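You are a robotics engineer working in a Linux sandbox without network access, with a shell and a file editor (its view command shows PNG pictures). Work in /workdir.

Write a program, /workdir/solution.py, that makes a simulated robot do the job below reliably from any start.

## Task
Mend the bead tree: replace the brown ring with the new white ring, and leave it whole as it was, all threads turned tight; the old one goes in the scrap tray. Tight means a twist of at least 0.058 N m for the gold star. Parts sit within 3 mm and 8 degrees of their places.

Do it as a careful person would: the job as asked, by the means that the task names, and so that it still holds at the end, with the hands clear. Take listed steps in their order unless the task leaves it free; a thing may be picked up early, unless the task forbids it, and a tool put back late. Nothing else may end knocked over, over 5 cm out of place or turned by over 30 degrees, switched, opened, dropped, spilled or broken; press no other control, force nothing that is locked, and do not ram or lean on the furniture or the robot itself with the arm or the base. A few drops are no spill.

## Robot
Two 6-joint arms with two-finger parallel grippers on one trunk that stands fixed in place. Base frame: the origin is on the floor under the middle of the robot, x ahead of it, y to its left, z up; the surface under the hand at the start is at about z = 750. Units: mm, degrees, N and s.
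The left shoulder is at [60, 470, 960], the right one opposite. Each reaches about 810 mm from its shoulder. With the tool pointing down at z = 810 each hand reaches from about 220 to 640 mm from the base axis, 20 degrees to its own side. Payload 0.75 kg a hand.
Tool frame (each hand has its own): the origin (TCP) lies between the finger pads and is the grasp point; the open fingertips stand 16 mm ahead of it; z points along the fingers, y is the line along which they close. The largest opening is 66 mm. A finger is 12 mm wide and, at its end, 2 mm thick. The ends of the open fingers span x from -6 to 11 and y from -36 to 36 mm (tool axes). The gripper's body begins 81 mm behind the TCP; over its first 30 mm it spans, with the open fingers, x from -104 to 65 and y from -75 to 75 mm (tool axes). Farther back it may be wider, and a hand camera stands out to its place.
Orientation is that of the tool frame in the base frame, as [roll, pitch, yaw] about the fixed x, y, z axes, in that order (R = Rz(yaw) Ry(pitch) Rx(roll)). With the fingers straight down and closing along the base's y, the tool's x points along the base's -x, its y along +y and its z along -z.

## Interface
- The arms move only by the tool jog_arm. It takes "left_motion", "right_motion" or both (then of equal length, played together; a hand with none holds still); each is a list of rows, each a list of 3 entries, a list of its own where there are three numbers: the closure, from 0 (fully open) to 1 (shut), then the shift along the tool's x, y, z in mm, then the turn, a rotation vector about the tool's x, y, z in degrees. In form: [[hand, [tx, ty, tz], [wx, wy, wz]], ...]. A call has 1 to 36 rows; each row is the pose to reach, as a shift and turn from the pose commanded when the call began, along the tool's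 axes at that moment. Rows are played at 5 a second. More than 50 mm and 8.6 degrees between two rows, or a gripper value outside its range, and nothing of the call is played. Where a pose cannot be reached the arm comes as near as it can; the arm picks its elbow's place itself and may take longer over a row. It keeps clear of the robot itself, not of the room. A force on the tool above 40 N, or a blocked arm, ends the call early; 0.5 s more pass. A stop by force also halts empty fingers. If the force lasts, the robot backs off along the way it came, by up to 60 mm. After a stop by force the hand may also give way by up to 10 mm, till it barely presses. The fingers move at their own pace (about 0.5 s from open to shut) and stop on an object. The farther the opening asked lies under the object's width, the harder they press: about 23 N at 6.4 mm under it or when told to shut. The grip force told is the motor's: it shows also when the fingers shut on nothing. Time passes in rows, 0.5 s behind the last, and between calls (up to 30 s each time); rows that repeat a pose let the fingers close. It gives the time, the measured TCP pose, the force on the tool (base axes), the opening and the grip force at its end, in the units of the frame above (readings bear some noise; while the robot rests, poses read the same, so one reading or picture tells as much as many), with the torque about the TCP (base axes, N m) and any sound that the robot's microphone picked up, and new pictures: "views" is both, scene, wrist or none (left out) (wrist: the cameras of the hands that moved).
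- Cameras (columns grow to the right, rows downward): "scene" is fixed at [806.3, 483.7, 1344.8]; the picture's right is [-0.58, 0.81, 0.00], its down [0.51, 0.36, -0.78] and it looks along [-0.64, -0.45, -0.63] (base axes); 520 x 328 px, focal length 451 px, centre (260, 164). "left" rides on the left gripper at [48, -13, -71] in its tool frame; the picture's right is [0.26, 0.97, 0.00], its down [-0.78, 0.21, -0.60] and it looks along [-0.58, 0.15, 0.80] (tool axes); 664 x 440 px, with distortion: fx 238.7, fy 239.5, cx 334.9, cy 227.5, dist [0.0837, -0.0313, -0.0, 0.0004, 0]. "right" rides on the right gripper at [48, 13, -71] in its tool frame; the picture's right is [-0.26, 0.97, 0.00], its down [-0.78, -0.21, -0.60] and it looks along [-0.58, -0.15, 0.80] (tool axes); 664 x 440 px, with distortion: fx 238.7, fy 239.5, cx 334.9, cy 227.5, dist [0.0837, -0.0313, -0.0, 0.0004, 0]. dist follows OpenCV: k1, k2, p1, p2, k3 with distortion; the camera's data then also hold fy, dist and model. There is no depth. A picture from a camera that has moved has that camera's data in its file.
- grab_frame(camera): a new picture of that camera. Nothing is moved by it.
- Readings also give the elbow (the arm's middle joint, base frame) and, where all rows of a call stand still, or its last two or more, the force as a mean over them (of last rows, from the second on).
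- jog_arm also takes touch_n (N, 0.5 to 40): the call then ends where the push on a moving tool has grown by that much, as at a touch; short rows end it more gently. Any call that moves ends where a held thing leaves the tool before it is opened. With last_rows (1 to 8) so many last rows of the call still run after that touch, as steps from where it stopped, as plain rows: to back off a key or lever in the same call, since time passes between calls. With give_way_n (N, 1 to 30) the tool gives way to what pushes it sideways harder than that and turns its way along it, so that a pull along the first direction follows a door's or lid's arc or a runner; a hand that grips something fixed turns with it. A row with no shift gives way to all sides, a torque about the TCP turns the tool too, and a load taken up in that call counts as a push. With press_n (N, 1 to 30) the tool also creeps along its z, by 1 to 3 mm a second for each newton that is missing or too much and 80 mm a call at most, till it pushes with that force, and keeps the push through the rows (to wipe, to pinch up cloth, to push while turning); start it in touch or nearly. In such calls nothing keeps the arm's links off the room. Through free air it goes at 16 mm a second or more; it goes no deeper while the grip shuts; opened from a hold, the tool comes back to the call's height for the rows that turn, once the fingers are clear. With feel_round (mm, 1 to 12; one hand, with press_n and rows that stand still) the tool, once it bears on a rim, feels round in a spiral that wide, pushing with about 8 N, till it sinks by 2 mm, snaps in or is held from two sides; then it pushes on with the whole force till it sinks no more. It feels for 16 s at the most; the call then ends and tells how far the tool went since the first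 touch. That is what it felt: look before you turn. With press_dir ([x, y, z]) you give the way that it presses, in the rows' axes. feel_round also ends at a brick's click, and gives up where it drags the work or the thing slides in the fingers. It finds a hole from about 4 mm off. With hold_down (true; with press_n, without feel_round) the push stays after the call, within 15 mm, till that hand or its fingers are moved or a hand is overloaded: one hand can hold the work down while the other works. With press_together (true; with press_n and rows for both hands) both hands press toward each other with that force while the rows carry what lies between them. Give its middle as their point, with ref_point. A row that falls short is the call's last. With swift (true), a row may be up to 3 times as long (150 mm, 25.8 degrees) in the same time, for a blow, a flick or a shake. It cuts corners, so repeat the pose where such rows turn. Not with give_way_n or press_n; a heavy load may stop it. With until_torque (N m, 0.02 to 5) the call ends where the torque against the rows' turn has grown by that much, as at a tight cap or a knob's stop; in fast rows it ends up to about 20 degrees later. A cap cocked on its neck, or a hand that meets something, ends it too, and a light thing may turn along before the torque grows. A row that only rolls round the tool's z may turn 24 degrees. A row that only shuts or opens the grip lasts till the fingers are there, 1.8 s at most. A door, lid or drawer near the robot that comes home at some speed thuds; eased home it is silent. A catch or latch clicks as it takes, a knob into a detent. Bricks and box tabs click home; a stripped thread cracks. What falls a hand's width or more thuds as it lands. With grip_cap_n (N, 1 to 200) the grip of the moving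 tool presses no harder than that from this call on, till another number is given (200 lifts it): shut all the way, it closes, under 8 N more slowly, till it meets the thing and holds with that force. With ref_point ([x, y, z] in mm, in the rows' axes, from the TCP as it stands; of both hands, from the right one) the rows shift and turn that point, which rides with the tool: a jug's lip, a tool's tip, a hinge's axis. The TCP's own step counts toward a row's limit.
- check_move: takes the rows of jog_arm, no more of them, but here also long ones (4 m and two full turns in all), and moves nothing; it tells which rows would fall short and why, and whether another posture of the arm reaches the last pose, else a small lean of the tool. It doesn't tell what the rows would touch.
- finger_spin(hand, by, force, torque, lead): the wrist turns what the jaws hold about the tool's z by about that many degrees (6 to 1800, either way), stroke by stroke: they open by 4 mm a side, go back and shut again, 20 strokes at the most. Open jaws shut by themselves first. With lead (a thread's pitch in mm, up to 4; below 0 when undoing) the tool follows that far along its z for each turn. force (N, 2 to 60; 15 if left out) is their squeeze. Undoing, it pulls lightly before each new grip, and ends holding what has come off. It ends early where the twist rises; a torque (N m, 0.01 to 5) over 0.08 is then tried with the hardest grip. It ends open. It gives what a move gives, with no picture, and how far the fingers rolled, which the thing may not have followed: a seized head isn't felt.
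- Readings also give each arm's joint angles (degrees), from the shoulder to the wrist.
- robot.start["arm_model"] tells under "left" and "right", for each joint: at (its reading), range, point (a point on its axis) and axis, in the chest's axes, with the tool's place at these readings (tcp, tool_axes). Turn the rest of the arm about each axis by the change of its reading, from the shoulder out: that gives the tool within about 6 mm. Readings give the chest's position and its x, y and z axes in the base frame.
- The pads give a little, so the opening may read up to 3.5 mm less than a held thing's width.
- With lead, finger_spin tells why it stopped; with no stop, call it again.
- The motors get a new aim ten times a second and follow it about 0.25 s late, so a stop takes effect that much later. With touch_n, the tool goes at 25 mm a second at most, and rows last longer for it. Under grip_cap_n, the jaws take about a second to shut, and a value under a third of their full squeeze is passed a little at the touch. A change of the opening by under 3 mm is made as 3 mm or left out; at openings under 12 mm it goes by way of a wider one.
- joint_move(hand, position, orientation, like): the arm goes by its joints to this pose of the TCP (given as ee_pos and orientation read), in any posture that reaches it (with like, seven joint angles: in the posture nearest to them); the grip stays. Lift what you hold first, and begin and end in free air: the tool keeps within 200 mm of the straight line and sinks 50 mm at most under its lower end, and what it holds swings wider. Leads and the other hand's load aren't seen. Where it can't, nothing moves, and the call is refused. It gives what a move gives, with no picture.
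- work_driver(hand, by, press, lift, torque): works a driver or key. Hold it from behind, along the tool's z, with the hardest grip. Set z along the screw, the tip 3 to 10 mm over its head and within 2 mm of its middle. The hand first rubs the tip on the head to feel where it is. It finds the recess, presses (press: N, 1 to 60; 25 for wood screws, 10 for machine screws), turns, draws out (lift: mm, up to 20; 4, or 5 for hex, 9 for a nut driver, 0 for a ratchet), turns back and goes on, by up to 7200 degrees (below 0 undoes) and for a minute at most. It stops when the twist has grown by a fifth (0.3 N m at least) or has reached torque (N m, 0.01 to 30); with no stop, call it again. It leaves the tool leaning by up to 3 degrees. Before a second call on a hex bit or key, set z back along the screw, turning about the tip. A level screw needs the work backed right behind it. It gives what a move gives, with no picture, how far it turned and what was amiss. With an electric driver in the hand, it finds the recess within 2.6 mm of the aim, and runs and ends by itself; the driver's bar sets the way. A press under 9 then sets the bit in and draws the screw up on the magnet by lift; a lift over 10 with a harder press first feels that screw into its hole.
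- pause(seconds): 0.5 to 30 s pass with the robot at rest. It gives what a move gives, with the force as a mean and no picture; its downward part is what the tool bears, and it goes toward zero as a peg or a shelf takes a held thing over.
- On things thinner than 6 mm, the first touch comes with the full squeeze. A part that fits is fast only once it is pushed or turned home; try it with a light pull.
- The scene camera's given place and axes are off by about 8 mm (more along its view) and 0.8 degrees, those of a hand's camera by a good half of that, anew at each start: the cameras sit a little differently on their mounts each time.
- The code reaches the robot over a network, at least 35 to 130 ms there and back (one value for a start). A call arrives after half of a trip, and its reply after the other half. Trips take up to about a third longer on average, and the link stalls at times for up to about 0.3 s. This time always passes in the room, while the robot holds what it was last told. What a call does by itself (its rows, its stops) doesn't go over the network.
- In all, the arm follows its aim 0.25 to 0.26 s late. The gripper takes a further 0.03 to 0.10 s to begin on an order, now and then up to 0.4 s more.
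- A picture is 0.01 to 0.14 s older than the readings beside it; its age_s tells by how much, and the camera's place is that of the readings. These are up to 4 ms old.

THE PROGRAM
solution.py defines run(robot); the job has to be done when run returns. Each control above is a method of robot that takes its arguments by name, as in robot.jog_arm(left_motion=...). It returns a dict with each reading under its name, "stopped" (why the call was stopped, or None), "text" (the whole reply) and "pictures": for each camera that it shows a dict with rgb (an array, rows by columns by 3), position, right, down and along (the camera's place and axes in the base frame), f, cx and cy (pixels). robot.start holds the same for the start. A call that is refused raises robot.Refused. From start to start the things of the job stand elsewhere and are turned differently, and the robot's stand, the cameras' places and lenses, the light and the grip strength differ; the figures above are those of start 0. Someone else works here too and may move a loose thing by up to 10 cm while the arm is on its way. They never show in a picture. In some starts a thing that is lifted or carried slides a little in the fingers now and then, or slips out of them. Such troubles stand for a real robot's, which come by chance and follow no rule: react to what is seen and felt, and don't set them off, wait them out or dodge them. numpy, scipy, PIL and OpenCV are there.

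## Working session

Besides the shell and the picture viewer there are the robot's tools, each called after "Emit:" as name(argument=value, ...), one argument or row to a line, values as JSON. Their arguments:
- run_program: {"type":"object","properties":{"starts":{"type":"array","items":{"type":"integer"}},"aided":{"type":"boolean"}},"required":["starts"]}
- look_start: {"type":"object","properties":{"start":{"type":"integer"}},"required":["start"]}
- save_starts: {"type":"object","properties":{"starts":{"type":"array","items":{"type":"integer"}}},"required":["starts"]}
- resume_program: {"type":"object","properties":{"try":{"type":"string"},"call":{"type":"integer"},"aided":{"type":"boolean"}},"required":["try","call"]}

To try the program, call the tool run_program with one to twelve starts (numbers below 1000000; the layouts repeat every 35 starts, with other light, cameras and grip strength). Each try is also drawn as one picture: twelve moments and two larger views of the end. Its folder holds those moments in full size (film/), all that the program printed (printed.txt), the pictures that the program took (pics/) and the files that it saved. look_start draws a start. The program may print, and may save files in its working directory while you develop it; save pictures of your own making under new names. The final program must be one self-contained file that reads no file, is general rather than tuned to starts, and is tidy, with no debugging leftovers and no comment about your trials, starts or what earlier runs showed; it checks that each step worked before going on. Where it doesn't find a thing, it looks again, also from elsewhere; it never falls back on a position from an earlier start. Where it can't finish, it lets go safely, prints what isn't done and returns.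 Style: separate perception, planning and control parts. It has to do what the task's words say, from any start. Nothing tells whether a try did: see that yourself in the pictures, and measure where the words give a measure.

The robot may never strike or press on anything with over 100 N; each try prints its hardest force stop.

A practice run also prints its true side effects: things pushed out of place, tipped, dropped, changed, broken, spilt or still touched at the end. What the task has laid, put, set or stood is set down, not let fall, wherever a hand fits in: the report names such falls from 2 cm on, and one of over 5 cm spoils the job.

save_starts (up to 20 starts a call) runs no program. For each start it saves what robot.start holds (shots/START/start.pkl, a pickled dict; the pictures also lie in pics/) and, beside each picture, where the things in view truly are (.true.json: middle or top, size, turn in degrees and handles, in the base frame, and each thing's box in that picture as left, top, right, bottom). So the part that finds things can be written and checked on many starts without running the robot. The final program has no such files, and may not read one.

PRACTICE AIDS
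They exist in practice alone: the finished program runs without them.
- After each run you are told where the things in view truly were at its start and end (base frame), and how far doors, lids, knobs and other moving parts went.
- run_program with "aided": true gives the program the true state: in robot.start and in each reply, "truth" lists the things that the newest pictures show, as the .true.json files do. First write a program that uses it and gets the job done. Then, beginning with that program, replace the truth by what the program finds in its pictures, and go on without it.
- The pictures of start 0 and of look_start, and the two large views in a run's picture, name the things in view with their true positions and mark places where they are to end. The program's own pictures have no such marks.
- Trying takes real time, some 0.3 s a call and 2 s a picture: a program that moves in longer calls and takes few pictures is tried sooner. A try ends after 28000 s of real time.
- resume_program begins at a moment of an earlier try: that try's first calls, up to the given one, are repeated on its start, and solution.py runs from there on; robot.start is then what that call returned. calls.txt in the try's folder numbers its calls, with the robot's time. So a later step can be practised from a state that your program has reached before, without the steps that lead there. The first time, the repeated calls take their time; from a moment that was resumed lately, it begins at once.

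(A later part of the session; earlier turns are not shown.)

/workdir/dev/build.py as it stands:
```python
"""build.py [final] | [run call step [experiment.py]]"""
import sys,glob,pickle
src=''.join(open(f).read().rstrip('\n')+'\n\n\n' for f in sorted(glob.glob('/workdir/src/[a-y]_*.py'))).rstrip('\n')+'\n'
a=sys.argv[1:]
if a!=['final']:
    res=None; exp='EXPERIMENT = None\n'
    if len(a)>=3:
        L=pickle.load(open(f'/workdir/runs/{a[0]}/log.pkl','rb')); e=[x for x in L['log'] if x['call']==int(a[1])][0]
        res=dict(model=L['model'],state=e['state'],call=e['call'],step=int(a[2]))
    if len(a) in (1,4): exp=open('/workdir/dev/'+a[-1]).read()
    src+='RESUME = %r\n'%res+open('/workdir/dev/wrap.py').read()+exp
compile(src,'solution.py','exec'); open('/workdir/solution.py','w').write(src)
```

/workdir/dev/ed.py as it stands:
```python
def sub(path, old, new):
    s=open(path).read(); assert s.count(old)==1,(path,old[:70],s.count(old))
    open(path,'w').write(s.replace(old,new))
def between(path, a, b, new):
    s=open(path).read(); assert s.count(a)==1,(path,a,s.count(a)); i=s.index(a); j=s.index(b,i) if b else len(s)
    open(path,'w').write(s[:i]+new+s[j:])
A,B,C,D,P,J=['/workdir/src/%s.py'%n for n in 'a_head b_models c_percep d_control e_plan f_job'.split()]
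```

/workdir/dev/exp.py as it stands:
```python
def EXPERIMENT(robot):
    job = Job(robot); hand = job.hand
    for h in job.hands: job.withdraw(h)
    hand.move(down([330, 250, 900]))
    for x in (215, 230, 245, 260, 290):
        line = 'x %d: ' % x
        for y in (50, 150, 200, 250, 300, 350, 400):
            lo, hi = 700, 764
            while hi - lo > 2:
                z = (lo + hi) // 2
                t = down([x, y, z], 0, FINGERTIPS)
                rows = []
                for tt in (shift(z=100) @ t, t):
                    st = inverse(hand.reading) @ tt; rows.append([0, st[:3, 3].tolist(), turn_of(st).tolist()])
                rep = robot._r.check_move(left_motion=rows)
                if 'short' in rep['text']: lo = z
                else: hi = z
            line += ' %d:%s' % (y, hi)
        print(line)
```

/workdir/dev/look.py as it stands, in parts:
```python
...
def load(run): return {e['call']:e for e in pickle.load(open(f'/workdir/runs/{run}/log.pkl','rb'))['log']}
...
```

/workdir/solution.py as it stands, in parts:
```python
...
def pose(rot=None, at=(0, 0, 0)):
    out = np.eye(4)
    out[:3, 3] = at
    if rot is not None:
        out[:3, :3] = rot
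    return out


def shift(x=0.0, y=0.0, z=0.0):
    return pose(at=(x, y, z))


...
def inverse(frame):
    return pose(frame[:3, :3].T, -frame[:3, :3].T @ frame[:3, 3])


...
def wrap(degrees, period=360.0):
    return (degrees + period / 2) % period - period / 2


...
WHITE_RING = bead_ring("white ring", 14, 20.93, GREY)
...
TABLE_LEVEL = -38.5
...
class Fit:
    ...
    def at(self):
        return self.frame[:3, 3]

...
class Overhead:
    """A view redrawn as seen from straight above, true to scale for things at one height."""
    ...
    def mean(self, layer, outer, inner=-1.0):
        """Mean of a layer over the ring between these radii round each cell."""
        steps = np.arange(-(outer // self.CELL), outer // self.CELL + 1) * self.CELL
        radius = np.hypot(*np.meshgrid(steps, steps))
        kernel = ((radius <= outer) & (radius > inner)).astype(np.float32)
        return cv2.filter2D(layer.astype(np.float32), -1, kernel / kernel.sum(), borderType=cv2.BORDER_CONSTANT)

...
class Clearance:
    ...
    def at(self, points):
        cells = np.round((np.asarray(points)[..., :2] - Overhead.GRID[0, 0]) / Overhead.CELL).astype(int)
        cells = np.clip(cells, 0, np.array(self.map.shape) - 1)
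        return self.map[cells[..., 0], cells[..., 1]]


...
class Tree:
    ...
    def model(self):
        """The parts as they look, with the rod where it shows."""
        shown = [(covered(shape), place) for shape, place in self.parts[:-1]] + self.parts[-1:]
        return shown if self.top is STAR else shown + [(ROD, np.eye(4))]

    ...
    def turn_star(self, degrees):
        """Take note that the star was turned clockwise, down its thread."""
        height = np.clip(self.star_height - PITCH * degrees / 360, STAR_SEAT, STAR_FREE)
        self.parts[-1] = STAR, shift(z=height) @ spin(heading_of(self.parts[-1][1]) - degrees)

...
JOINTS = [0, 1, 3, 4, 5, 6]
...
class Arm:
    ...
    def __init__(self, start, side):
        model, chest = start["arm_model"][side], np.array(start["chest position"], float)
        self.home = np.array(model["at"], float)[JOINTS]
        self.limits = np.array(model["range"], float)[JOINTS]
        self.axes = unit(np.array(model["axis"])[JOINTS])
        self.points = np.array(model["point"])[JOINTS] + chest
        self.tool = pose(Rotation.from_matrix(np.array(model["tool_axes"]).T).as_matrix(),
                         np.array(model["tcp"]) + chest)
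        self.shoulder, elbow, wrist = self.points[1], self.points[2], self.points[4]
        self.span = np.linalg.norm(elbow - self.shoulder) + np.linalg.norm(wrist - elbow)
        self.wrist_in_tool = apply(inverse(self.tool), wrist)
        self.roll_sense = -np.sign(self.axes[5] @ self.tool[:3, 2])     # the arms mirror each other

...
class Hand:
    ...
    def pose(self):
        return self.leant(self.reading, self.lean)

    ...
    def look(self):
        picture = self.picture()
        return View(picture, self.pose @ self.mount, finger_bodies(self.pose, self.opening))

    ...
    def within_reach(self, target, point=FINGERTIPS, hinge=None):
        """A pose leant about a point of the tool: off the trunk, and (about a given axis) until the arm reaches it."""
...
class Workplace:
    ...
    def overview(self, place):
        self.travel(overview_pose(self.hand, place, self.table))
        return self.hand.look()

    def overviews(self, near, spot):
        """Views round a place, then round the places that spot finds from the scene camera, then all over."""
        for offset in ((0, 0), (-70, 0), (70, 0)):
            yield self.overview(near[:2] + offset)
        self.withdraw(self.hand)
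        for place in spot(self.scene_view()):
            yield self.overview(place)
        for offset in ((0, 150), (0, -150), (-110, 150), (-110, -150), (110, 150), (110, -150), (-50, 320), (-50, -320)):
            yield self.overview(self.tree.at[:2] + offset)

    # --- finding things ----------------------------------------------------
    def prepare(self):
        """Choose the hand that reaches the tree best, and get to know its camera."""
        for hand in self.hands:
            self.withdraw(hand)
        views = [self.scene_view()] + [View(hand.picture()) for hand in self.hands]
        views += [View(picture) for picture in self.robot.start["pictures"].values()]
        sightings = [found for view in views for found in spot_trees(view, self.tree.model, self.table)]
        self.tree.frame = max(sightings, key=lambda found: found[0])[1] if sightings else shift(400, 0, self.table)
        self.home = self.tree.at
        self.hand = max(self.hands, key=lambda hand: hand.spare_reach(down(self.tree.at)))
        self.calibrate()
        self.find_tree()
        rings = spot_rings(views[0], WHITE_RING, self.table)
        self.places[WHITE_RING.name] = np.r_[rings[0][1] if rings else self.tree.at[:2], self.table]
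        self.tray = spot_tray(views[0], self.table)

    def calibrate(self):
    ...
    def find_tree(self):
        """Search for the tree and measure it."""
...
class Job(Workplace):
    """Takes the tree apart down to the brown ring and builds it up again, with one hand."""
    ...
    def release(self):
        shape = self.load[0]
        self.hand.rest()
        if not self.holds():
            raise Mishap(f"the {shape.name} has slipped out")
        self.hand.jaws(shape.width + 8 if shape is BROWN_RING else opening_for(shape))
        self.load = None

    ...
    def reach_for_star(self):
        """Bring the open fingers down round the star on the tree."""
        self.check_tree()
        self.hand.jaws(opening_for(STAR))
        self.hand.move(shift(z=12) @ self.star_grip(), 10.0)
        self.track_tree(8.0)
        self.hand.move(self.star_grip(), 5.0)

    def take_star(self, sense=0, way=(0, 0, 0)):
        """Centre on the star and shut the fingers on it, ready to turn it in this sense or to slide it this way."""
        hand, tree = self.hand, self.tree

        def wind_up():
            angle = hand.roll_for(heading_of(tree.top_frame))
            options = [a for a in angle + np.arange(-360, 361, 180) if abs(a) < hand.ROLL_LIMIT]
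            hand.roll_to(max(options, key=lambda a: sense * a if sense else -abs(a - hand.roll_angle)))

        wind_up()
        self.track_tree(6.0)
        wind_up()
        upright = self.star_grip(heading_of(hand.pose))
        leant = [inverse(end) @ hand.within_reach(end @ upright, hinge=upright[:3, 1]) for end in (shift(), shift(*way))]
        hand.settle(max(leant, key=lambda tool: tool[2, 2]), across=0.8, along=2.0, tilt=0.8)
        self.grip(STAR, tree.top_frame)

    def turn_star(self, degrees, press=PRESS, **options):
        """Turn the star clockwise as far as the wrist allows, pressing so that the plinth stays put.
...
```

```bash
cd /workdir && sed -n '1445p;1982p' solution.py && cat > /tmp/e9.py <<'E'
exec(open('/workdir/dev/ed.py').read())
sub(D,'''        self.limits = np.array(model["range"], float)[JOINTS]
''','')
sub(J,'''        for offset in ((0, 150), (0, -150), (-110, 150), (-110, -150), (110, 150), (110, -150), (-50, 320), (-50, -320)):
            yield self.overview(self.tree.at[:2] + offset)
''','''        for x, y in ((0, 150), (-110, 150), (110, 150), (-50, 320)):
            for side in (1, -1):
                yield self.overview(self.tree.at[:2] + [x, side * y])
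''')
sub(J,'''        leant = [inverse(end) @ hand.within_reach(end @ upright, hinge=upright[:3, 1]) for end in (shift(), shift(*way))]
''','''        ends = shift(), shift(*way)
        leant = [inverse(end) @ hand.within_reach(end @ upright, hinge=upright[:3, 1]) for end in ends]
''')
sub(J,'''        self.tree.frame = max(sightings, key=lambda found: found[0])[1] if sightings else shift(400, 0, self.table)
''','''        search_start = pose(at=[*Overhead.GRID.mean(axis=(0, 1)), self.table - TABLE_LEVEL])
        self.tree.frame = max(sightings, key=lambda found: found[0])[1] if sightings else search_start
''')
E
python3 /tmp/e9.py && python3 dev/build.py final && awk 'length>120' solution.py; python3 -c "import solution" && cp -r src dev/src_v6 && cp solution.py dev/final_v6.py && grep -n -i -E "truth|pickle|open\(|print\(" solution.py
```

```text
        for offset in ((0, 150), (0, -150), (-110, 150), (-110, -150), (110, 150), (110, -150), (-50, 320), (-50, -320)):
        leant = [inverse(end) @ hand.within_reach(end @ upright, hinge=upright[:3, 1]) for end in (shift(), shift(*way))]
1652:                print(f"Trying again: {mishap}")
2110:        print(f"Giving up: {trouble}. Not done: {', '.join(name for name, _ in steps)}.")
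2114:        print(f"The hand could not be cleared away: {trouble}.")
```

Emit:
run_program(
  starts=[1051,1053,1059,1064,1066,1070,1071,1072,1074,1075,1079,1080],
)

```text
start 1051: the program ran to its end; ended at 1217 s after 695 calls; force stops 0; side effects: none; picture: runs/043_start1051/film.png
truly, at the start (base frame, mm): large green bead ring middle [390.0, 70.0, 788.0], turned -90.0 degrees; white ring middle [250.0, 236.0, 754.0], turned 118.0 degrees; red bead ring middle [390.0, 70.0, 806.0], turned -90.0 degrees; blue bead ring middle [390.0, 70.0, 815.0], turned -90.0 degrees; small green bead ring middle [390.0, 70.0, 824.0], turned -90.0 degrees; gold star middle [390.0, 70.0, 845.0], turned -90.0 degrees; brown ring middle [390.0, 70.0, 797.0], turned -90.0 degrees; scrap tray top [310.0, -80.0, 754.0], turned -90.0 degrees; scrap tray middle [310.0, -80.0, 760.0], turned -90.0 degrees; black marble plinth middle [390.0, 70.0, 793.0], turned -90.0 degrees; bead spoon middle [485.0, -20.0, 757.0], turned -85.0 degrees; big-eye needle middle [634.0, -67.0, 860.0], turned -120.0 degrees; pearl stringing needle middle [642.0, -61.0, 831.0], turned -120.0 degrees; bead sorting dish middle [520.0, 120.0, 763.0], turned -90.0 degrees; zip bag with silver chain middle [597.0, -123.0, 752.0], turned -90.0 degrees; zip bag with fine gold chain middle [539.0, -258.0, 751.0], turned -90.0 degrees
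truly, at the end (base frame, mm): large green bead ring middle [384.0, 75.0, 788.0], turned -92.0 degrees; white ring middle [384.0, 75.0, 797.0], turned 116.0 degrees; red bead ring middle [384.0, 75.0, 806.0], turned -97.0 degrees; blue bead ring middle [384.0, 75.0, 815.0], turned -94.0 degrees; small green bead ring middle [384.0, 75.0, 824.0], turned -95.0 degrees; gold star middle [384.0, 75.0, 845.0], turned -49.0 degrees; brown ring middle [310.0, -84.0, 758.0], turned -88.0 degrees; scrap tray top [310.0, -80.0, 754.0], turned -90.0 degrees; tare key middle [494.0, 309.0, 768.0], slid to -0.0 (shut 0.0, open 2.0); navy gift box lid middle [510.0, -435.0, 777.0], turned -90.0 degrees; navy gift box middle [510.0, -435.0, 765.0], turned -90.0 degrees; gram scale middle [548.0, 350.0, 761.0], turned -90.0 degrees; yellow polishing cloth middle [323.0, 608.0, 751.0], its own corners [[230.0, 697.0, 751.0], [233.0, 520.0, 752.0], [411.0, 522.0, 753.0], [407.0, 699.0, 751.0]], 100% lying open; display board middle [500.0, 550.0, 750.0], turned -86.0 degrees; steel weighing cup middle [560.0, 225.0, 770.0], turned -90.0 degrees; empty bead pot lid middle [640.0, 490.0, 805.0], turned -90.0 degrees
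truly, parts that move: tare key slides from 0 (shut) to 2 (open) mm: -0 at the start, -0 to -0 on the way, -0 at the end; zip bag with fine gold chain mouth turns from -60 (shut) to 60 (open) degrees: -0 at the start, -0 to -0 on the way, -0 at the end

start 1053: the program ran to its end; ended at 1142 s after 669 calls; force stops 0; side effects: none; picture: runs/043_start1053/film.png
truly, at the start (base frame, mm): large green bead ring middle [490.0, 170.0, 788.0], turned -90.0 degrees; white ring middle [405.0, 178.0, 754.0], turned 152.0 degrees; red bead ring middle [490.0, 170.0, 806.0], turned -90.0 degrees; blue bead ring middle [490.0, 170.0, 815.0], turned -90.0 degrees; small green bead ring middle [490.0, 170.0, 824.0], turned -90.0 degrees; gold star middle [490.0, 170.0, 845.0], turned -90.0 degrees; brown ring middle [490.0, 170.0, 797.0], turned -90.0 degrees; scrap tray top [410.0, 20.0, 754.0], turned -90.0 degrees; scrap tray middle [410.0, 20.0, 760.0], turned -90.0 degrees; bead spoon middle [585.0, 80.0, 757.0], turned -85.0 degrees; black marble plinth middle [490.0, 170.0, 793.0], turned -90.0 degrees; tare key middle [594.0, 409.0, 768.0], slid to -0.0 (shut 0.0, open 2.0); zip bag with fine gold chain middle [639.0, -158.0, 751.0], turned -90.0 degrees; steel weighing cup middle [660.0, 325.0, 770.0], turned -90.0 degrees; bead sorting dish middle [620.0, 220.0, 763.0], turned -90.0 degrees; gram scale middle [648.0, 450.0, 761.0], turned -90.0 degrees
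truly, at the end (base frame, mm): large green bead ring middle [489.0, 177.0, 788.0], turned -91.0 degrees; white ring middle [488.0, 177.0, 797.0], turned 150.0 degrees; red bead ring middle [488.0, 177.0, 806.0], turned -100.0 degrees; blue bead ring middle [488.0, 177.0, 815.0], turned -97.0 degrees; small green bead ring middle [488.0, 177.0, 824.0], turned -85.0 degrees; gold star middle [489.0, 177.0, 845.0], turned -46.0 degrees; brown ring middle [409.0, 18.0, 758.0], turned -95.0 degrees; scrap tray top [410.0, 18.0, 754.0], turned -90.0 degrees; black marble plinth middle [489.0, 177.0, 793.0], turned -89.0 degrees; navy gift box lid middle [610.0, -335.0, 777.0], turned -90.0 degrees; navy gift box middle [610.0, -335.0, 765.0], turned -90.0 degrees; steel weighing cup middle [660.0, 325.0, 770.0], turned -90.0 degrees; gram scale middle [648.0, 450.0, 761.0], turned -90.0 degrees; bead sorting dish middle [620.0, 220.0, 763.0], turned -90.0 degrees
truly, parts that move: tare key slides from 0 (shut) to 2 (open) mm: -0 at the start, -0 to -0 on the way, -0 at the end; zip bag with fine gold chain mouth turns from -60 (shut) to 60 (open) degrees: -0 at the start, -0 to -0 on the way, -0 at the end

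start 1059: the program ran to its end; ended at 1334 s after 740 calls; force stops 0; side effects: none; picture: runs/043_start1059/film.png
truly, at the start (base frame, mm): large green bead ring middle [440.0, 20.0, 788.0], turned -90.0 degrees; white ring middle [354.0, 195.0, 754.0], turned -108.0 degrees; red bead ring middle [440.0, 20.0, 806.0], turned -90.0 degrees; blue bead ring middle [440.0, 20.0, 815.0], turned -90.0 degrees; small green bead ring middle [440.0, 20.0, 824.0], turned -90.0 degrees; gold star middle [440.0, 20.0, 845.0], turned -90.0 degrees; brown ring middle [440.0, 20.0, 797.0], turned -90.0 degrees; scrap tray top [343.0, 24.0, 754.0], turned 79.0 degrees; scrap tray middle [343.0, 24.0, 760.0], turned 79.0 degrees; black marble plinth middle [440.0, 20.0, 793.0], turned -90.0 degrees; bead spoon middle [535.0, -70.0, 757.0], turned -85.0 degrees; tare key middle [544.0, 259.0, 768.0], slid to -0.0 (shut 0.0, open 2.0); big-eye needle middle [684.0, -117.0, 860.0], turned -120.0 degrees; bead sorting dish middle [570.0, 70.0, 763.0], turned -90.0 degrees; pearl stringing needle middle [692.0, -111.0, 831.0], turned -120.0 degrees; steel weighing cup middle [610.0, 175.0, 770.0], turned -90.0 degrees
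truly, at the end (base frame, mm): large green bead ring middle [434.0, 32.0, 788.0], turned -91.0 degrees; white ring middle [433.0, 32.0, 797.0], turned -111.0 degrees; red bead ring middle [434.0, 32.0, 806.0], turned -92.0 degrees; blue bead ring middle [434.0, 32.0, 815.0], turned -95.0 degrees; small green bead ring middle [434.0, 32.0, 824.0], turned -91.0 degrees; gold star middle [434.0, 32.0, 845.0], turned -57.0 degrees; brown ring middle [342.0, 21.0, 758.0], turned -101.0 degrees; scrap tray top [343.0, 24.0, 754.0], turned 79.0 degrees; yellow polishing cloth middle [373.0, 558.0, 751.0], its own corners [[280.0, 647.0, 751.0], [283.0, 470.0, 752.0], [461.0, 472.0, 753.0], [457.0, 649.0, 751.0]], 100% lying open; tare key middle [544.0, 259.0, 768.0], slid to -0.0 (shut 0.0, open 2.0); navy gift box lid middle [560.0, -485.0, 777.0], turned -90.0 degrees; navy gift box middle [560.0, -485.0, 765.0], turned -90.0 degrees; display board middle [550.0, 500.0, 750.0], turned -86.0 degrees; gram scale middle [598.0, 300.0, 761.0], turned -90.0 degrees; zip bag with fine gold chain middle [589.0, -308.0, 751.0], turned -90.0 degrees; zip bag with fine gold chain mouth middle [633.0, -306.0, 751.0], turned to -0.0 degrees (shut -60.0, open 60.0)
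truly, parts that move: tare key slides from 0 (shut) to 2 (open) mm: -0 at the start, -0 to -0 on the way, -0 at the end; zip bag with fine gold chain mouth turns from -60 (shut) to 60 (open) degrees: -0 at the start, -0 to -0 on the way, -0 at the end
Trying again: the red ring is not where it was

start 1064: the program ran to its end; ended at 1287 s after 729 calls; force stops 0; side effects: none; picture: runs/043_start1064/film.png
truly, at the start (base frame, mm): large green bead ring middle [440.0, 70.0, 788.0], turned -90.0 degrees; white ring middle [359.0, 129.0, 754.0], turned -3.0 degrees; red bead ring middle [440.0, 70.0, 806.0], turned -90.0 degrees; blue bead ring middle [440.0, 70.0, 815.0], turned -90.0 degrees; small green bead ring middle [440.0, 70.0, 824.0], turned -90.0 degrees; gold star middle [440.0, 70.0, 845.0], turned -90.0 degrees; brown ring middle [440.0, 70.0, 797.0], turned -90.0 degrees; scrap tray top [360.0, -80.0, 754.0], turned -90.0 degrees; scrap tray middle [360.0, -80.0, 760.0], turned -90.0 degrees; black marble plinth middle [440.0, 70.0, 793.0], turned -90.0 degrees; bead spoon middle [535.0, -20.0, 757.0], turned -85.0 degrees; tare key middle [544.0, 309.0, 768.0], slid to -0.0 (shut 0.0, open 2.0); bead sorting dish middle [570.0, 120.0, 763.0], turned -90.0 degrees; big-eye needle middle [684.0, -67.0, 860.0], turned -120.0 degrees; steel weighing cup middle [610.0, 225.0, 770.0], turned -90.0 degrees
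truly, at the end (base frame, mm): large green bead ring middle [443.0, 74.0, 788.0], turned -91.0 degrees; white ring middle [443.0, 74.0, 797.0], turned -5.0 degrees; red bead ring middle [443.0, 74.0, 806.0], turned -91.0 degrees; blue bead ring middle [443.0, 74.0, 815.0], turned -78.0 degrees; small green bead ring middle [443.0, 74.0, 824.0], turned -85.0 degrees; gold star middle [443.0, 74.0, 845.0], turned -48.0 degrees; brown ring middle [359.0, -84.0, 758.0], turned -84.0 degrees; scrap tray top [360.0, -80.0, 754.0], turned -90.0 degrees; navy gift box lid middle [560.0, -435.0, 777.0], turned -90.0 degrees; navy gift box middle [560.0, -435.0, 765.0], turned -90.0 degrees; gram scale middle [598.0, 350.0, 761.0], turned -90.0 degrees; display board middle [550.0, 550.0, 750.0], turned -86.0 degrees; zip bag with fine gold chain middle [589.0, -258.0, 751.0], turned -90.0 degrees; scrap tray middle [360.0, -80.0, 760.0], turned -90.0 degrees; steel weighing cup middle [610.0, 225.0, 770.0], turned -90.0 degrees; black marble plinth middle [443.0, 74.0, 793.0], turned -91.0 degrees
truly, parts that move: tare key slides from 0 (shut) to 2 (open) mm: -0 at the start, -0 to -0 on the way, -0 at the end; zip bag with fine gold chain mouth turns from -60 (shut) to 60 (open) degrees: -0 at the start, -0 to -0 on the way, -0 at the end
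Trying again: the red ring is not where it was

start 1066: the program ran to its end; ended at 1291 s after 750 calls; force stops 0; side effects: none; picture: runs/043_start1066/film.png
truly, at the start (base frame, mm): large green bead ring middle [440.0, 20.0, 788.0], turned -90.0 degrees; white ring middle [405.0, 215.0, 754.0], turned -153.0 degrees; red bead ring middle [440.0, 20.0, 806.0], turned -90.0 degrees; blue bead ring middle [440.0, 20.0, 815.0], turned -90.0 degrees; small green bead ring middle [440.0, 20.0, 824.0], turned -90.0 degrees; gold star middle [440.0, 20.0, 845.0], turned -90.0 degrees; brown ring middle [440.0, 20.0, 797.0], turned -90.0 degrees; scrap tray top [360.0, -130.0, 754.0], turned -90.0 degrees; scrap tray middle [360.0, -130.0, 760.0], turned -90.0 degrees; black marble plinth middle [440.0, 20.0, 793.0], turned -90.0 degrees; tare key middle [544.0, 259.0, 768.0], slid to -0.0 (shut 0.0, open 2.0); bead sorting dish middle [570.0, 70.0, 763.0], turned -90.0 degrees; bead spoon middle [535.0, -70.0, 757.0], turned -85.0 degrees; steel weighing cup middle [610.0, 175.0, 770.0], turned -90.0 degrees; gram scale middle [598.0, 300.0, 761.0], turned -90.0 degrees; big-eye needle middle [684.0, -117.0, 860.0], turned -120.0 degrees
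truly, at the end (base frame, mm): large green bead ring middle [431.0, 36.0, 788.0], turned -90.0 degrees; white ring middle [431.0, 36.0, 797.0], turned -150.0 degrees; red bead ring middle [432.0, 36.0, 806.0], turned -91.0 degrees; blue bead ring middle [432.0, 36.0, 815.0], turned -90.0 degrees; small green bead ring middle [432.0, 36.0, 824.0], turned -90.0 degrees; gold star middle [432.0, 36.0, 845.0], turned -44.0 degrees; brown ring middle [361.0, -134.0, 758.0], turned -91.0 degrees; scrap tray top [361.0, -127.0, 754.0], turned -90.0 degrees; yellow polishing cloth middle [373.0, 558.0, 751.0], its own corners [[280.0, 647.0, 751.0], [283.0, 470.0, 752.0], [461.0, 472.0, 753.0], [457.0, 649.0, 751.0]], 100% lying open; navy gift box lid middle [560.0, -485.0, 777.0], turned -90.0 degrees; scrap tray middle [361.0, -127.0, 760.0], turned -90.0 degrees; display board middle [550.0, 500.0, 750.0], turned -86.0 degrees; navy gift box middle [560.0, -485.0, 765.0], turned -90.0 degrees; gram scale middle [598.0, 300.0, 761.0], turned -90.0 degrees; zip bag with fine gold chain middle [589.0, -308.0, 751.0], turned -90.0 degrees; zip bag with fine gold chain mouth middle [633.0, -306.0, 751.0], turned to -0.0 degrees (shut -60.0, open 60.0)
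truly, parts that move: tare key slides from 0 (shut) to 2 (open) mm: -0 at the start, -0 to -0 on the way, -0 at the end; zip bag with fine gold chain mouth turns from -60 (shut) to 60 (open) degrees: -0 at the start, -0 to -0 on the way, -0 at the end

start 1070: the program ran to its end; ended at 1349 s after 776 calls; force stops 0; side effects: none; picture: runs/043_start1070/film.png
truly, at the start (base frame, mm): large green bead ring middle [490.0, 70.0, 788.0], turned -90.0 degrees; white ring middle [397.0, 172.0, 754.0], turned -37.0 degrees; red bead ring middle [490.0, 70.0, 806.0], turned -90.0 degrees; blue bead ring middle [490.0, 70.0, 815.0], turned -90.0 degrees; small green bead ring middle [490.0, 70.0, 824.0], turned -90.0 degrees; gold star middle [490.0, 70.0, 845.0], turned -90.0 degrees; brown ring middle [490.0, 70.0, 797.0], turned -90.0 degrees; scrap tray top [410.0, -80.0, 754.0], turned -90.0 degrees; scrap tray middle [410.0, -80.0, 760.0], turned -90.0 degrees; black marble plinth middle [490.0, 70.0, 793.0], turned -90.0 degrees; tare key middle [594.0, 309.0, 768.0], slid to -0.0 (shut 0.0, open 2.0); bead spoon middle [585.0, -20.0, 757.0], turned -85.0 degrees; bead sorting dish middle [620.0, 120.0, 763.0], turned -90.0 degrees; steel weighing cup middle [660.0, 225.0, 770.0], turned -90.0 degrees
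truly, at the end (base frame, mm): large green bead ring middle [482.0, 81.0, 788.0], turned -87.0 degrees; white ring middle [481.0, 81.0, 797.0], turned -36.0 degrees; red bead ring middle [482.0, 81.0, 806.0], turned -90.0 degrees; blue bead ring middle [482.0, 81.0, 815.0], turned -90.0 degrees; small green bead ring middle [482.0, 81.0, 824.0], turned -90.0 degrees; gold star middle [482.0, 82.0, 845.0], turned -56.0 degrees; brown ring middle [409.0, -82.0, 758.0], turned -85.0 degrees; scrap tray top [410.0, -80.0, 754.0], turned -90.0 degrees; yellow polishing cloth middle [423.0, 608.0, 751.0], its own corners [[330.0, 697.0, 751.0], [334.0, 519.0, 752.0], [511.0, 522.0, 753.0], [507.0, 699.0, 751.0]], 100% lying open; navy gift box lid middle [610.0, -435.0, 777.0], turned -90.0 degrees; navy gift box middle [610.0, -435.0, 765.0], turned -90.0 degrees; scrap tray middle [410.0, -80.0, 760.0], turned -90.0 degrees; gram scale middle [648.0, 350.0, 761.0], turned -90.0 degrees; black marble plinth middle [482.0, 82.0, 793.0], turned -88.0 degrees; display board middle [600.0, 550.0, 750.0], turned -86.0 degrees; zip bag with fine gold chain middle [639.0, -258.0, 751.0], turned -90.0 degrees
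truly, parts that move: tare key slides from 0 (shut) to 2 (open) mm: -0 at the start, -0 to -0 on the way, -0 at the end; zip bag with fine gold chain mouth turns from -60 (shut) to 60 (open) degrees: -0 at the start, -0 to -0 on the way, -0 at the end
Trying again: the blue ring is not where it was

start 1071: the program ran to its end; ended at 1151 s after 667 calls; force stops 0; side effects: none; picture: runs/043_start1071/film.png
truly, at the start (base frame, mm): large green bead ring middle [390.0, 70.0, 788.0], turned -90.0 degrees; white ring middle [306.0, 257.0, 754.0], turned 76.0 degrees; red bead ring middle [390.0, 70.0, 806.0], turned -90.0 degrees; blue bead ring middle [390.0, 70.0, 815.0], turned -90.0 degrees; small green bead ring middle [390.0, 70.0, 824.0], turned -90.0 degrees; gold star middle [390.0, 70.0, 845.0], turned -90.0 degrees; brown ring middle [390.0, 70.0, 797.0], turned -90.0 degrees; scrap tray top [310.0, -80.0, 754.0], turned -90.0 degrees; scrap tray middle [310.0, -80.0, 760.0], turned -90.0 degrees; black marble plinth middle [390.0, 70.0, 793.0], turned -90.0 degrees; bead spoon middle [485.0, -20.0, 757.0], turned -85.0 degrees; tare key middle [494.0, 309.0, 768.0], slid to -0.0 (shut 0.0, open 2.0); bead sorting dish middle [520.0, 120.0, 763.0], turned -90.0 degrees; steel weighing cup middle [560.0, 225.0, 770.0], turned -90.0 degrees; big-eye needle middle [634.0, -67.0, 860.0], turned -120.0 degrees; pearl stringing needle middle [642.0, -61.0, 831.0], turned -120.0 degrees
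truly, at the end (base frame, mm): large green bead ring middle [385.0, 79.0, 788.0], turned -92.0 degrees; white ring middle [385.0, 79.0, 797.0], turned 72.0 degrees; red bead ring middle [385.0, 80.0, 806.0], turned -92.0 degrees; blue bead ring middle [385.0, 80.0, 815.0], turned -93.0 degrees; small green bead ring middle [385.0, 80.0, 824.0], turned -93.0 degrees; gold star middle [385.0, 80.0, 845.0], turned -51.0 degrees; brown ring middle [309.0, -84.0, 758.0], turned -84.0 degrees; scrap tray top [310.0, -78.0, 754.0], turned -90.0 degrees; navy gift box lid middle [510.0, -435.0, 777.0], turned -90.0 degrees; navy gift box middle [510.0, -435.0, 765.0], turned -90.0 degrees; gram scale middle [548.0, 350.0, 761.0], turned -90.0 degrees; display board middle [500.0, 550.0, 750.0], turned -86.0 degrees; zip bag with fine gold chain middle [539.0, -258.0, 751.0], turned -90.0 degrees; steel weighing cup middle [560.0, 225.0, 770.0], turned -90.0 degrees; black marble plinth middle [385.0, 80.0, 793.0], turned -92.0 degrees; scrap tray middle [310.0, -78.0, 760.0], turned -90.0 degrees
truly, parts that move: tare key slides from 0 (shut) to 2 (open) mm: -0 at the start, -0 to -0 on the way, -0 at the end; zip bag with fine gold chain mouth turns from -60 (shut) to 60 (open) degrees: -0 at the start, -0 to -0 on the way, -0 at the end

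start 1072: the program ran to its end; ended at 1267 s after 751 calls; force stops 0; side effects: none; picture: runs/043_start1072/film.png
truly, at the start (base frame, mm): large green bead ring middle [490.0, 170.0, 788.0], turned -90.0 degrees; white ring middle [516.0, 322.0, 754.0], turned 162.0 degrees; red bead ring middle [490.0, 170.0, 806.0], turned -90.0 degrees; blue bead ring middle [490.0, 170.0, 815.0], turned -90.0 degrees; small green bead ring middle [490.0, 170.0, 824.0], turned -90.0 degrees; gold star middle [490.0, 170.0, 845.0], turned -90.0 degrees; brown ring middle [490.0, 170.0, 797.0], turned -90.0 degrees; scrap tray top [410.0, 20.0, 754.0], turned -90.0 degrees; scrap tray middle [410.0, 20.0, 760.0], turned -90.0 degrees; tare key middle [594.0, 409.0, 768.0], slid to -0.0 (shut 0.0, open 2.0); black marble plinth middle [490.0, 170.0, 793.0], turned -90.0 degrees; steel weighing cup middle [660.0, 325.0, 770.0], turned -90.0 degrees; bead sorting dish middle [620.0, 220.0, 763.0], turned -90.0 degrees; gram scale middle [648.0, 450.0, 761.0], turned -90.0 degrees; bead spoon middle [585.0, 80.0, 757.0], turned -85.0 degrees; zip bag with fine gold chain middle [639.0, -158.0, 751.0], turned -90.0 degrees
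truly, at the end (base frame, mm): large green bead ring middle [480.0, 181.0, 788.0], turned -90.0 degrees; white ring middle [480.0, 180.0, 797.0], turned 161.0 degrees; red bead ring middle [480.0, 180.0, 806.0], turned -88.0 degrees; blue bead ring middle [479.0, 180.0, 815.0], turned -82.0 degrees; small green bead ring middle [480.0, 181.0, 824.0], turned 12.0 degrees; gold star middle [480.0, 181.0, 845.0], turned -87.0 degrees; brown ring middle [409.0, 23.0, 758.0], turned -82.0 degrees; scrap tray top [410.0, 20.0, 754.0], turned -90.0 degrees; black marble plinth middle [480.0, 181.0, 793.0], turned -90.0 degrees; tare key middle [594.0, 409.0, 768.0], slid to -0.0 (shut 0.0, open 2.0); navy gift box lid middle [610.0, -335.0, 777.0], turned -90.0 degrees; navy gift box middle [610.0, -335.0, 765.0], turned -90.0 degrees; gram scale middle [648.0, 450.0, 761.0], turned -90.0 degrees; steel weighing cup middle [660.0, 325.0, 770.0], turned -90.0 degrees; bead sorting dish middle [620.0, 220.0, 763.0], turned -90.0 degrees; yellow polishing cloth middle [423.0, 708.0, 751.0], its own corners [[330.0, 797.0, 751.0], [334.0, 619.0, 752.0], [511.0, 622.0, 753.0], [507.0, 799.0, 751.0]], 100% lying open
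truly, parts that move: tare key slides from 0 (shut) to 2 (open) mm: -0 at the start, -0 to -0 on the way, -0 at the end; zip bag with fine gold chain mouth turns from -60 (shut) to 60 (open) degrees: -0 at the start, -0 to -0 on the way, -0 at the end
Trying again: the small green ring is not where it was

start 1074: the program ran to its end; ended at 1295 s after 744 calls; force stops 0; side effects: none; picture: runs/043_start1074/film.png
truly, at the start (base frame, mm): large green bead ring middle [440.0, 20.0, 788.0], turned -90.0 degrees; white ring middle [353.0, 124.0, 754.0], turned 51.0 degrees; red bead ring middle [440.0, 20.0, 806.0], turned -90.0 degrees; blue bead ring middle [440.0, 20.0, 815.0], turned -90.0 degrees; small green bead ring middle [440.0, 20.0, 824.0], turned -90.0 degrees; gold star middle [440.0, 20.0, 845.0], turned -90.0 degrees; brown ring middle [440.0, 20.0, 797.0], turned -90.0 degrees; scrap tray top [360.0, -130.0, 754.0], turned -90.0 degrees; scrap tray middle [360.0, -130.0, 760.0], turned -90.0 degrees; black marble plinth middle [440.0, 20.0, 793.0], turned -90.0 degrees; bead spoon middle [535.0, -70.0, 757.0], turned -85.0 degrees; bead sorting dish middle [570.0, 70.0, 763.0], turned -90.0 degrees; tare key middle [544.0, 259.0, 768.0], slid to -0.0 (shut 0.0, open 2.0); steel weighing cup middle [610.0, 175.0, 770.0], turned -90.0 degrees; big-eye needle middle [684.0, -117.0, 860.0], turned -120.0 degrees; pearl stringing needle middle [692.0, -111.0, 831.0], turned -120.0 degrees
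truly, at the end (base frame, mm): large green bead ring middle [434.0, 39.0, 788.0], turned -91.0 degrees; white ring middle [435.0, 39.0, 797.0], turned 52.0 degrees; red bead ring middle [434.0, 39.0, 806.0], turned -90.0 degrees; blue bead ring middle [434.0, 39.0, 815.0], turned -92.0 degrees; small green bead ring middle [434.0, 39.0, 824.0], turned -90.0 degrees; gold star middle [434.0, 40.0, 845.0], turned -57.0 degrees; brown ring middle [357.0, -132.0, 758.0], turned -91.0 degrees; scrap tray top [359.0, -125.0, 754.0], turned -90.0 degrees; yellow polishing cloth middle [373.0, 558.0, 751.0], its own corners [[280.0, 647.0, 751.0], [284.0, 470.0, 752.0], [461.0, 472.0, 753.0], [457.0, 649.0, 751.0]], 100% lying open; navy gift box lid middle [560.0, -485.0, 777.0], turned -90.0 degrees; scrap tray middle [359.0, -125.0, 760.0], turned -90.0 degrees; navy gift box middle [560.0, -485.0, 765.0], turned -90.0 degrees; display board middle [550.0, 500.0, 750.0], turned -86.0 degrees; gram scale middle [598.0, 300.0, 761.0], turned -90.0 degrees; zip bag with fine gold chain middle [589.0, -308.0, 751.0], turned -90.0 degrees; zip bag with fine gold chain mouth middle [633.0, -306.0, 751.0], turned to -0.0 degrees (shut -60.0, open 60.0)
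truly, parts that move: tare key slides from 0 (shut) to 2 (open) mm: -0 at the start, -0 to -0 on the way, -0 at the end; zip bag with fine gold chain mouth turns from -60 (shut) to 60 (open) degrees: -0 at the start, -0 to -0 on the way, -0 at the end

start 1075: the program ran to its end; ended at 1156 s after 696 calls; force stops 0; side effects: none; picture: runs/043_start1075/film.png
truly, at the start (base frame, mm): large green bead ring middle [440.0, 170.0, 788.0], turned -90.0 degrees; white ring middle [358.0, 341.0, 754.0], turned -70.0 degrees; red bead ring middle [440.0, 170.0, 806.0], turned -90.0 degrees; blue bead ring middle [440.0, 170.0, 815.0], turned -90.0 degrees; small green bead ring middle [440.0, 170.0, 824.0], turned -90.0 degrees; gold star middle [440.0, 170.0, 845.0], turned -90.0 degrees; brown ring middle [440.0, 170.0, 797.0], turned -90.0 degrees; scrap tray top [360.0, 20.0, 754.0], turned -90.0 degrees; scrap tray middle [360.0, 20.0, 760.0], turned -90.0 degrees; black marble plinth middle [440.0, 170.0, 793.0], turned -90.0 degrees; bead spoon middle [535.0, 80.0, 757.0], turned -85.0 degrees; big-eye needle middle [684.0, 33.0, 860.0], turned -120.0 degrees; zip bag with fine gold chain middle [589.0, -158.0, 751.0], turned -90.0 degrees; zip bag with silver chain middle [647.0, -23.0, 752.0], turned -90.0 degrees; pearl stringing needle middle [692.0, 39.0, 831.0], turned -120.0 degrees; bead sorting dish middle [570.0, 220.0, 763.0], turned -90.0 degrees
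truly, at the end (base frame, mm): large green bead ring middle [438.0, 181.0, 788.0], turned -92.0 degrees; white ring middle [438.0, 181.0, 797.0], turned -74.0 degrees; red bead ring middle [438.0, 181.0, 806.0], turned -90.0 degrees; blue bead ring middle [438.0, 181.0, 815.0], turned -108.0 degrees; small green bead ring middle [438.0, 181.0, 824.0], turned -86.0 degrees; gold star middle [438.0, 181.0, 845.0], turned -42.0 degrees; brown ring middle [361.0, 20.0, 758.0], turned -89.0 degrees; scrap tray top [360.0, 20.0, 754.0], turned -90.0 degrees; navy gift box lid middle [560.0, -335.0, 777.0], turned -90.0 degrees; black marble plinth middle [438.0, 181.0, 793.0], turned -91.0 degrees; navy gift box middle [560.0, -335.0, 765.0], turned -90.0 degrees; steel weighing cup middle [610.0, 325.0, 770.0], turned -90.0 degrees; gram scale middle [598.0, 450.0, 761.0], turned -90.0 degrees; bead sorting dish middle [570.0, 220.0, 763.0], turned -90.0 degrees; yellow polishing cloth middle [373.0, 708.0, 751.0], its own corners [[280.0, 797.0, 751.0], [284.0, 620.0, 752.0], [461.0, 622.0, 753.0], [457.0, 799.0, 751.0]], 100% lying open
truly, parts that move: tare key slides from 0 (shut) to 2 (open) mm: -0 at the start, -0 to -0 on the way, -0 at the end; zip bag with fine gold chain mouth turns from -60 (shut) to 60 (open) degrees: -0 at the start, -0 to -0 on the way, -0 at the end

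start 1079: the program ran to its end; ended at 1202 s after 670 calls; force stops 0; side effects: none; picture: runs/043_start1079/film.png
truly, at the start (base frame, mm): large green bead ring middle [390.0, 70.0, 788.0], turned -90.0 degrees; white ring middle [243.0, 219.0, 754.0], turned 25.0 degrees; red bead ring middle [390.0, 70.0, 806.0], turned -90.0 degrees; blue bead ring middle [390.0, 70.0, 815.0], turned -90.0 degrees; small green bead ring middle [390.0, 70.0, 824.0], turned -90.0 degrees; gold star middle [390.0, 70.0, 845.0], turned -90.0 degrees; brown ring middle [390.0, 70.0, 797.0], turned -90.0 degrees; scrap tray top [310.0, -80.0, 754.0], turned -90.0 degrees; scrap tray middle [310.0, -80.0, 760.0], turned -90.0 degrees; bead spoon middle [485.0, -20.0, 757.0], turned -85.0 degrees; black marble plinth middle [390.0, 70.0, 793.0], turned -90.0 degrees; big-eye needle middle [634.0, -67.0, 860.0], turned -120.0 degrees; pearl stringing needle middle [642.0, -61.0, 831.0], turned -120.0 degrees; zip bag with silver chain middle [597.0, -123.0, 752.0], turned -90.0 degrees; zip bag with fine gold chain middle [539.0, -258.0, 751.0], turned -90.0 degrees; bead sorting dish middle [520.0, 120.0, 763.0], turned -90.0 degrees
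truly, at the end (base frame, mm): large green bead ring middle [382.0, 82.0, 788.0], turned -90.0 degrees; white ring middle [382.0, 82.0, 797.0], turned 25.0 degrees; red bead ring middle [382.0, 82.0, 806.0], turned -90.0 degrees; blue bead ring middle [383.0, 82.0, 815.0], turned -104.0 degrees; small green bead ring middle [383.0, 82.0, 824.0], turned -94.0 degrees; gold star middle [382.0, 82.0, 845.0], turned -51.0 degrees; brown ring middle [312.0, -85.0, 758.0], turned -90.0 degrees; scrap tray top [310.0, -80.0, 754.0], turned -90.0 degrees; navy gift box lid middle [510.0, -435.0, 777.0], turned -90.0 degrees; navy gift box middle [510.0, -435.0, 765.0], turned -90.0 degrees; gram scale middle [548.0, 350.0, 761.0], turned -90.0 degrees; yellow polishing cloth middle [323.0, 608.0, 751.0], its own corners [[230.0, 697.0, 751.0], [233.0, 520.0, 752.0], [411.0, 522.0, 753.0], [407.0, 699.0, 751.0]], 100% lying open; display board middle [500.0, 550.0, 750.0], turned -86.0 degrees; zip bag with fine gold chain middle [539.0, -258.0, 751.0], turned -90.0 degrees; steel weighing cup middle [560.0, 225.0, 770.0], turned -90.0 degrees; empty bead pot lid middle [640.0, 490.0, 805.0], turned -90.0 degrees
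truly, parts that move: tare key slides from 0 (shut) to 2 (open) mm: -0 at the start, -0 to -0 on the way, -0 at the end; zip bag with fine gold chain mouth turns from -60 (shut) to 60 (open) degrees: -0 at the start, -0 to -0 on the way, -0 at the end
Trying again: the blue ring is not where it was

start 1080: the program ran to its end; ended at 1250 s after 718 calls; force stops 0; side effects: none; picture: runs/043_start1080/film.png
truly, at the start (base frame, mm): large green bead ring middle [390.0, 20.0, 788.0], turned -90.0 degrees; white ring middle [395.0, 198.0, 754.0], turned -174.0 degrees; red bead ring middle [390.0, 20.0, 806.0], turned -90.0 degrees; blue bead ring middle [390.0, 20.0, 815.0], turned -90.0 degrees; small green bead ring middle [390.0, 20.0, 824.0], turned -90.0 degrees; gold star middle [390.0, 20.0, 845.0], turned -90.0 degrees; brown ring middle [390.0, 20.0, 797.0], turned -90.0 degrees; scrap tray top [281.0, 43.0, 754.0], turned 99.0 degrees; black marble plinth middle [390.0, 20.0, 793.0], turned -90.0 degrees; bead spoon middle [485.0, -70.0, 757.0], turned -85.0 degrees; scrap tray middle [281.0, 43.0, 760.0], turned 99.0 degrees; big-eye needle middle [634.0, -117.0, 860.0], turned -120.0 degrees; tare key middle [494.0, 259.0, 768.0], slid to -0.0 (shut 0.0, open 2.0); bead sorting dish middle [520.0, 70.0, 763.0], turned -90.0 degrees; pearl stringing needle middle [642.0, -111.0, 831.0], turned -120.0 degrees; steel weighing cup middle [560.0, 175.0, 770.0], turned -90.0 degrees
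truly, at the end (base frame, mm): large green bead ring middle [389.0, 31.0, 788.0], turned -87.0 degrees; white ring middle [389.0, 31.0, 797.0], turned -171.0 degrees; red bead ring middle [389.0, 31.0, 806.0], turned -89.0 degrees; blue bead ring middle [389.0, 31.0, 815.0], turned -80.0 degrees; small green bead ring middle [389.0, 31.0, 824.0], turned -88.0 degrees; gold star middle [389.0, 31.0, 845.0], turned -41.0 degrees; brown ring middle [282.0, 39.0, 758.0], turned -85.0 degrees; scrap tray top [281.0, 43.0, 754.0], turned 99.0 degrees; yellow polishing cloth middle [323.0, 558.0, 751.0], its own corners [[230.0, 647.0, 751.0], [233.0, 470.0, 752.0], [411.0, 472.0, 753.0], [407.0, 649.0, 751.0]], 100% lying open; navy gift box lid middle [510.0, -485.0, 777.0], turned -90.0 degrees; tare key middle [494.0, 259.0, 768.0], slid to -0.0 (shut 0.0, open 2.0); navy gift box middle [510.0, -485.0, 765.0], turned -90.0 degrees; display board middle [500.0, 500.0, 750.0], turned -86.0 degrees; gram scale middle [548.0, 300.0, 761.0], turned -90.0 degrees; zip bag with fine gold chain middle [539.0, -308.0, 751.0], turned -90.0 degrees; zip bag with fine gold chain mouth middle [583.0, -306.0, 751.0], turned to -0.0 degrees (shut -60.0, open 60.0)
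truly, parts that move: tare key slides from 0 (shut) to 2 (open) mm: -0 at the start, -0 to -0 on the way, -0 at the end; zip bag with fine gold chain mouth turns from -60 (shut) to 60 (open) degrees: -0 at the start, -0 to -0 on the way, -0 at the end
Trying again: the small green ring is not where it was
```

```bash
cd /workdir && grep -n "until_torque" runs/043_start1072/calls.txt | tail -n 3 | cut -c1-420; echo; for d in runs/043_start*; do echo "$d: $(grep -c until_torque $d/calls.txt) torque-limited turns; last: $(grep until_torque $d/calls.txt | tail -n 1 | grep -o -E "until_torque.{0,8}|torque grew.{0,22}" | tr '\n' ' ')"; done; head -n 3 runs/043_start1072/calls.txt | cut -c1-250
```

```text
runs/043_start1051: 0 torque-limited turns; last: 
runs/043_start1053: 0 torque-limited turns; last: 
runs/043_start1059: 0 torque-limited turns; last: 
runs/043_start1064: 0 torque-limited turns; last: 
runs/043_start1066: 0 torque-limited turns; last: 
runs/043_start1070: 0 torque-limited turns; last: 
runs/043_start1071: 0 torque-limited turns; last: 
runs/043_start1072: 0 torque-limited turns; last: 
runs/043_start1074: 0 torque-limited turns; last: 
runs/043_start1075: 0 torque-limited turns; last: 
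runs/043_start1079: 0 torque-limited turns; last: 
runs/043_start1080: 0 torque-limited turns; last: 
1 2.4 s jog_arm
2 6.2 s jog_arm
3 6.2 s grab_frame
```

View /workdir/runs/043_start1072/film.png

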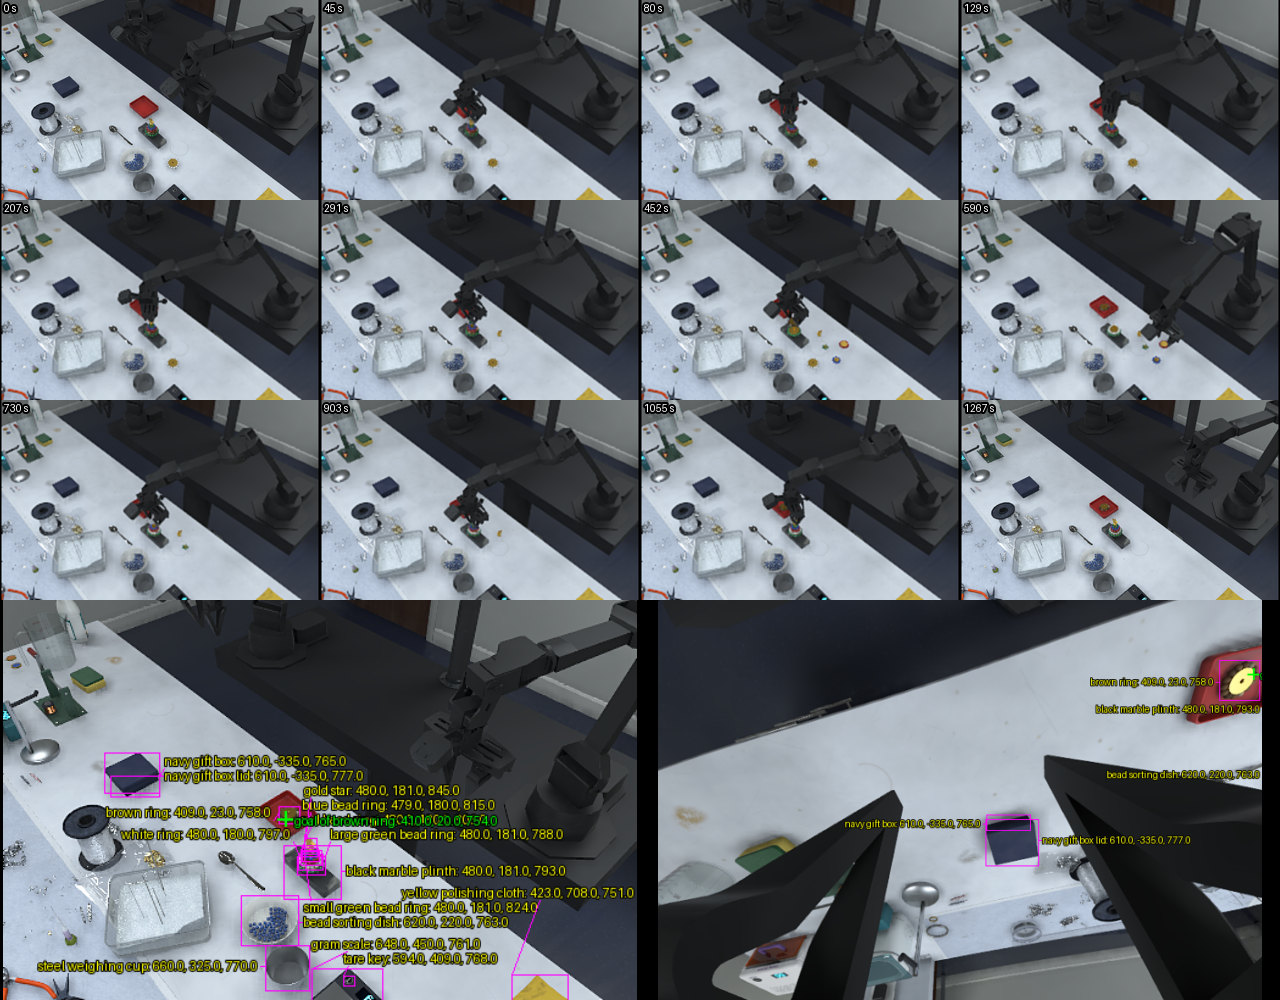

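Emit:
save_starts(
  starts=[1072,1074],
)

```text
shots/1072: start.pkl, pics/000_scene.true.json, pics/000_right.true.json, pics/000_left.true.json
shots/1074: start.pkl, pics/000_scene.true.json, pics/000_right.true.json, pics/000_left.true.json
```

```bash
cd /workdir && cmp solution.py dev/final_v6.py && tail -n 1 runs/043_start1072/calls.txt runs/043_start1074/calls.txt && cat > dev/mktight.py <<'E'
import sys,pickle
s=pickle.load(open(f'/workdir/shots/{sys.argv[1]}/start.pkl','rb'))
open('/workdir/dev/exp.py','w').write('MODEL = %r\nAT = %s\n'%({k:s[k] for k in ('arm_model','chest position')},sys.argv[2])+'''
def EXPERIMENT(robot):
    robot.start.update(MODEL)
    job = Job(robot); hand = job.hand; tree = job.tree
    tree.parts[1] = (WHITE_RING, tree.parts[1][1]); tree.frame = shift(*AT, 788); job.home = tree.at
    job.calibrate(); job.find_tree(); job.reach_for_star()
    def yaws():
        hand.look(); t = {x['name']: x for x in hand.reply['truth']}
        return 'star-plinth %.0f' % wrap(t['gold star']['yaw'] - t['black marble plinth']['yaw'])
    out = ['RESULT at first ' + yaws()]
    for sense, tq in ((1, 0.07), (-1, 0.06), (-1, 0.08), (-1, 0.10), (-1, 0.13)):
        job.take_star(0)
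        stopped = job.turn_star(25 * sense, pace=1.0, until_torque=tq)
        torque = hand.reply['left_wrist_torque'][2]
        job.release()
        out.append('RESULT sense %d limit %.2f stopped %s read %.2f %s' % (sense, tq, stopped, torque, yaws()))
    print('\\n'.join(out))
''')
E
python3 dev/mktight.py 1072 "(480,181)" && python3 dev/build.py exp.py && python3 -c "import solution"
```

```text
==> runs/043_start1072/calls.txt <==
751 1266.9 s jog_arm

==> runs/043_start1074/calls.txt <==
744 1295.4 s jog_arm
```

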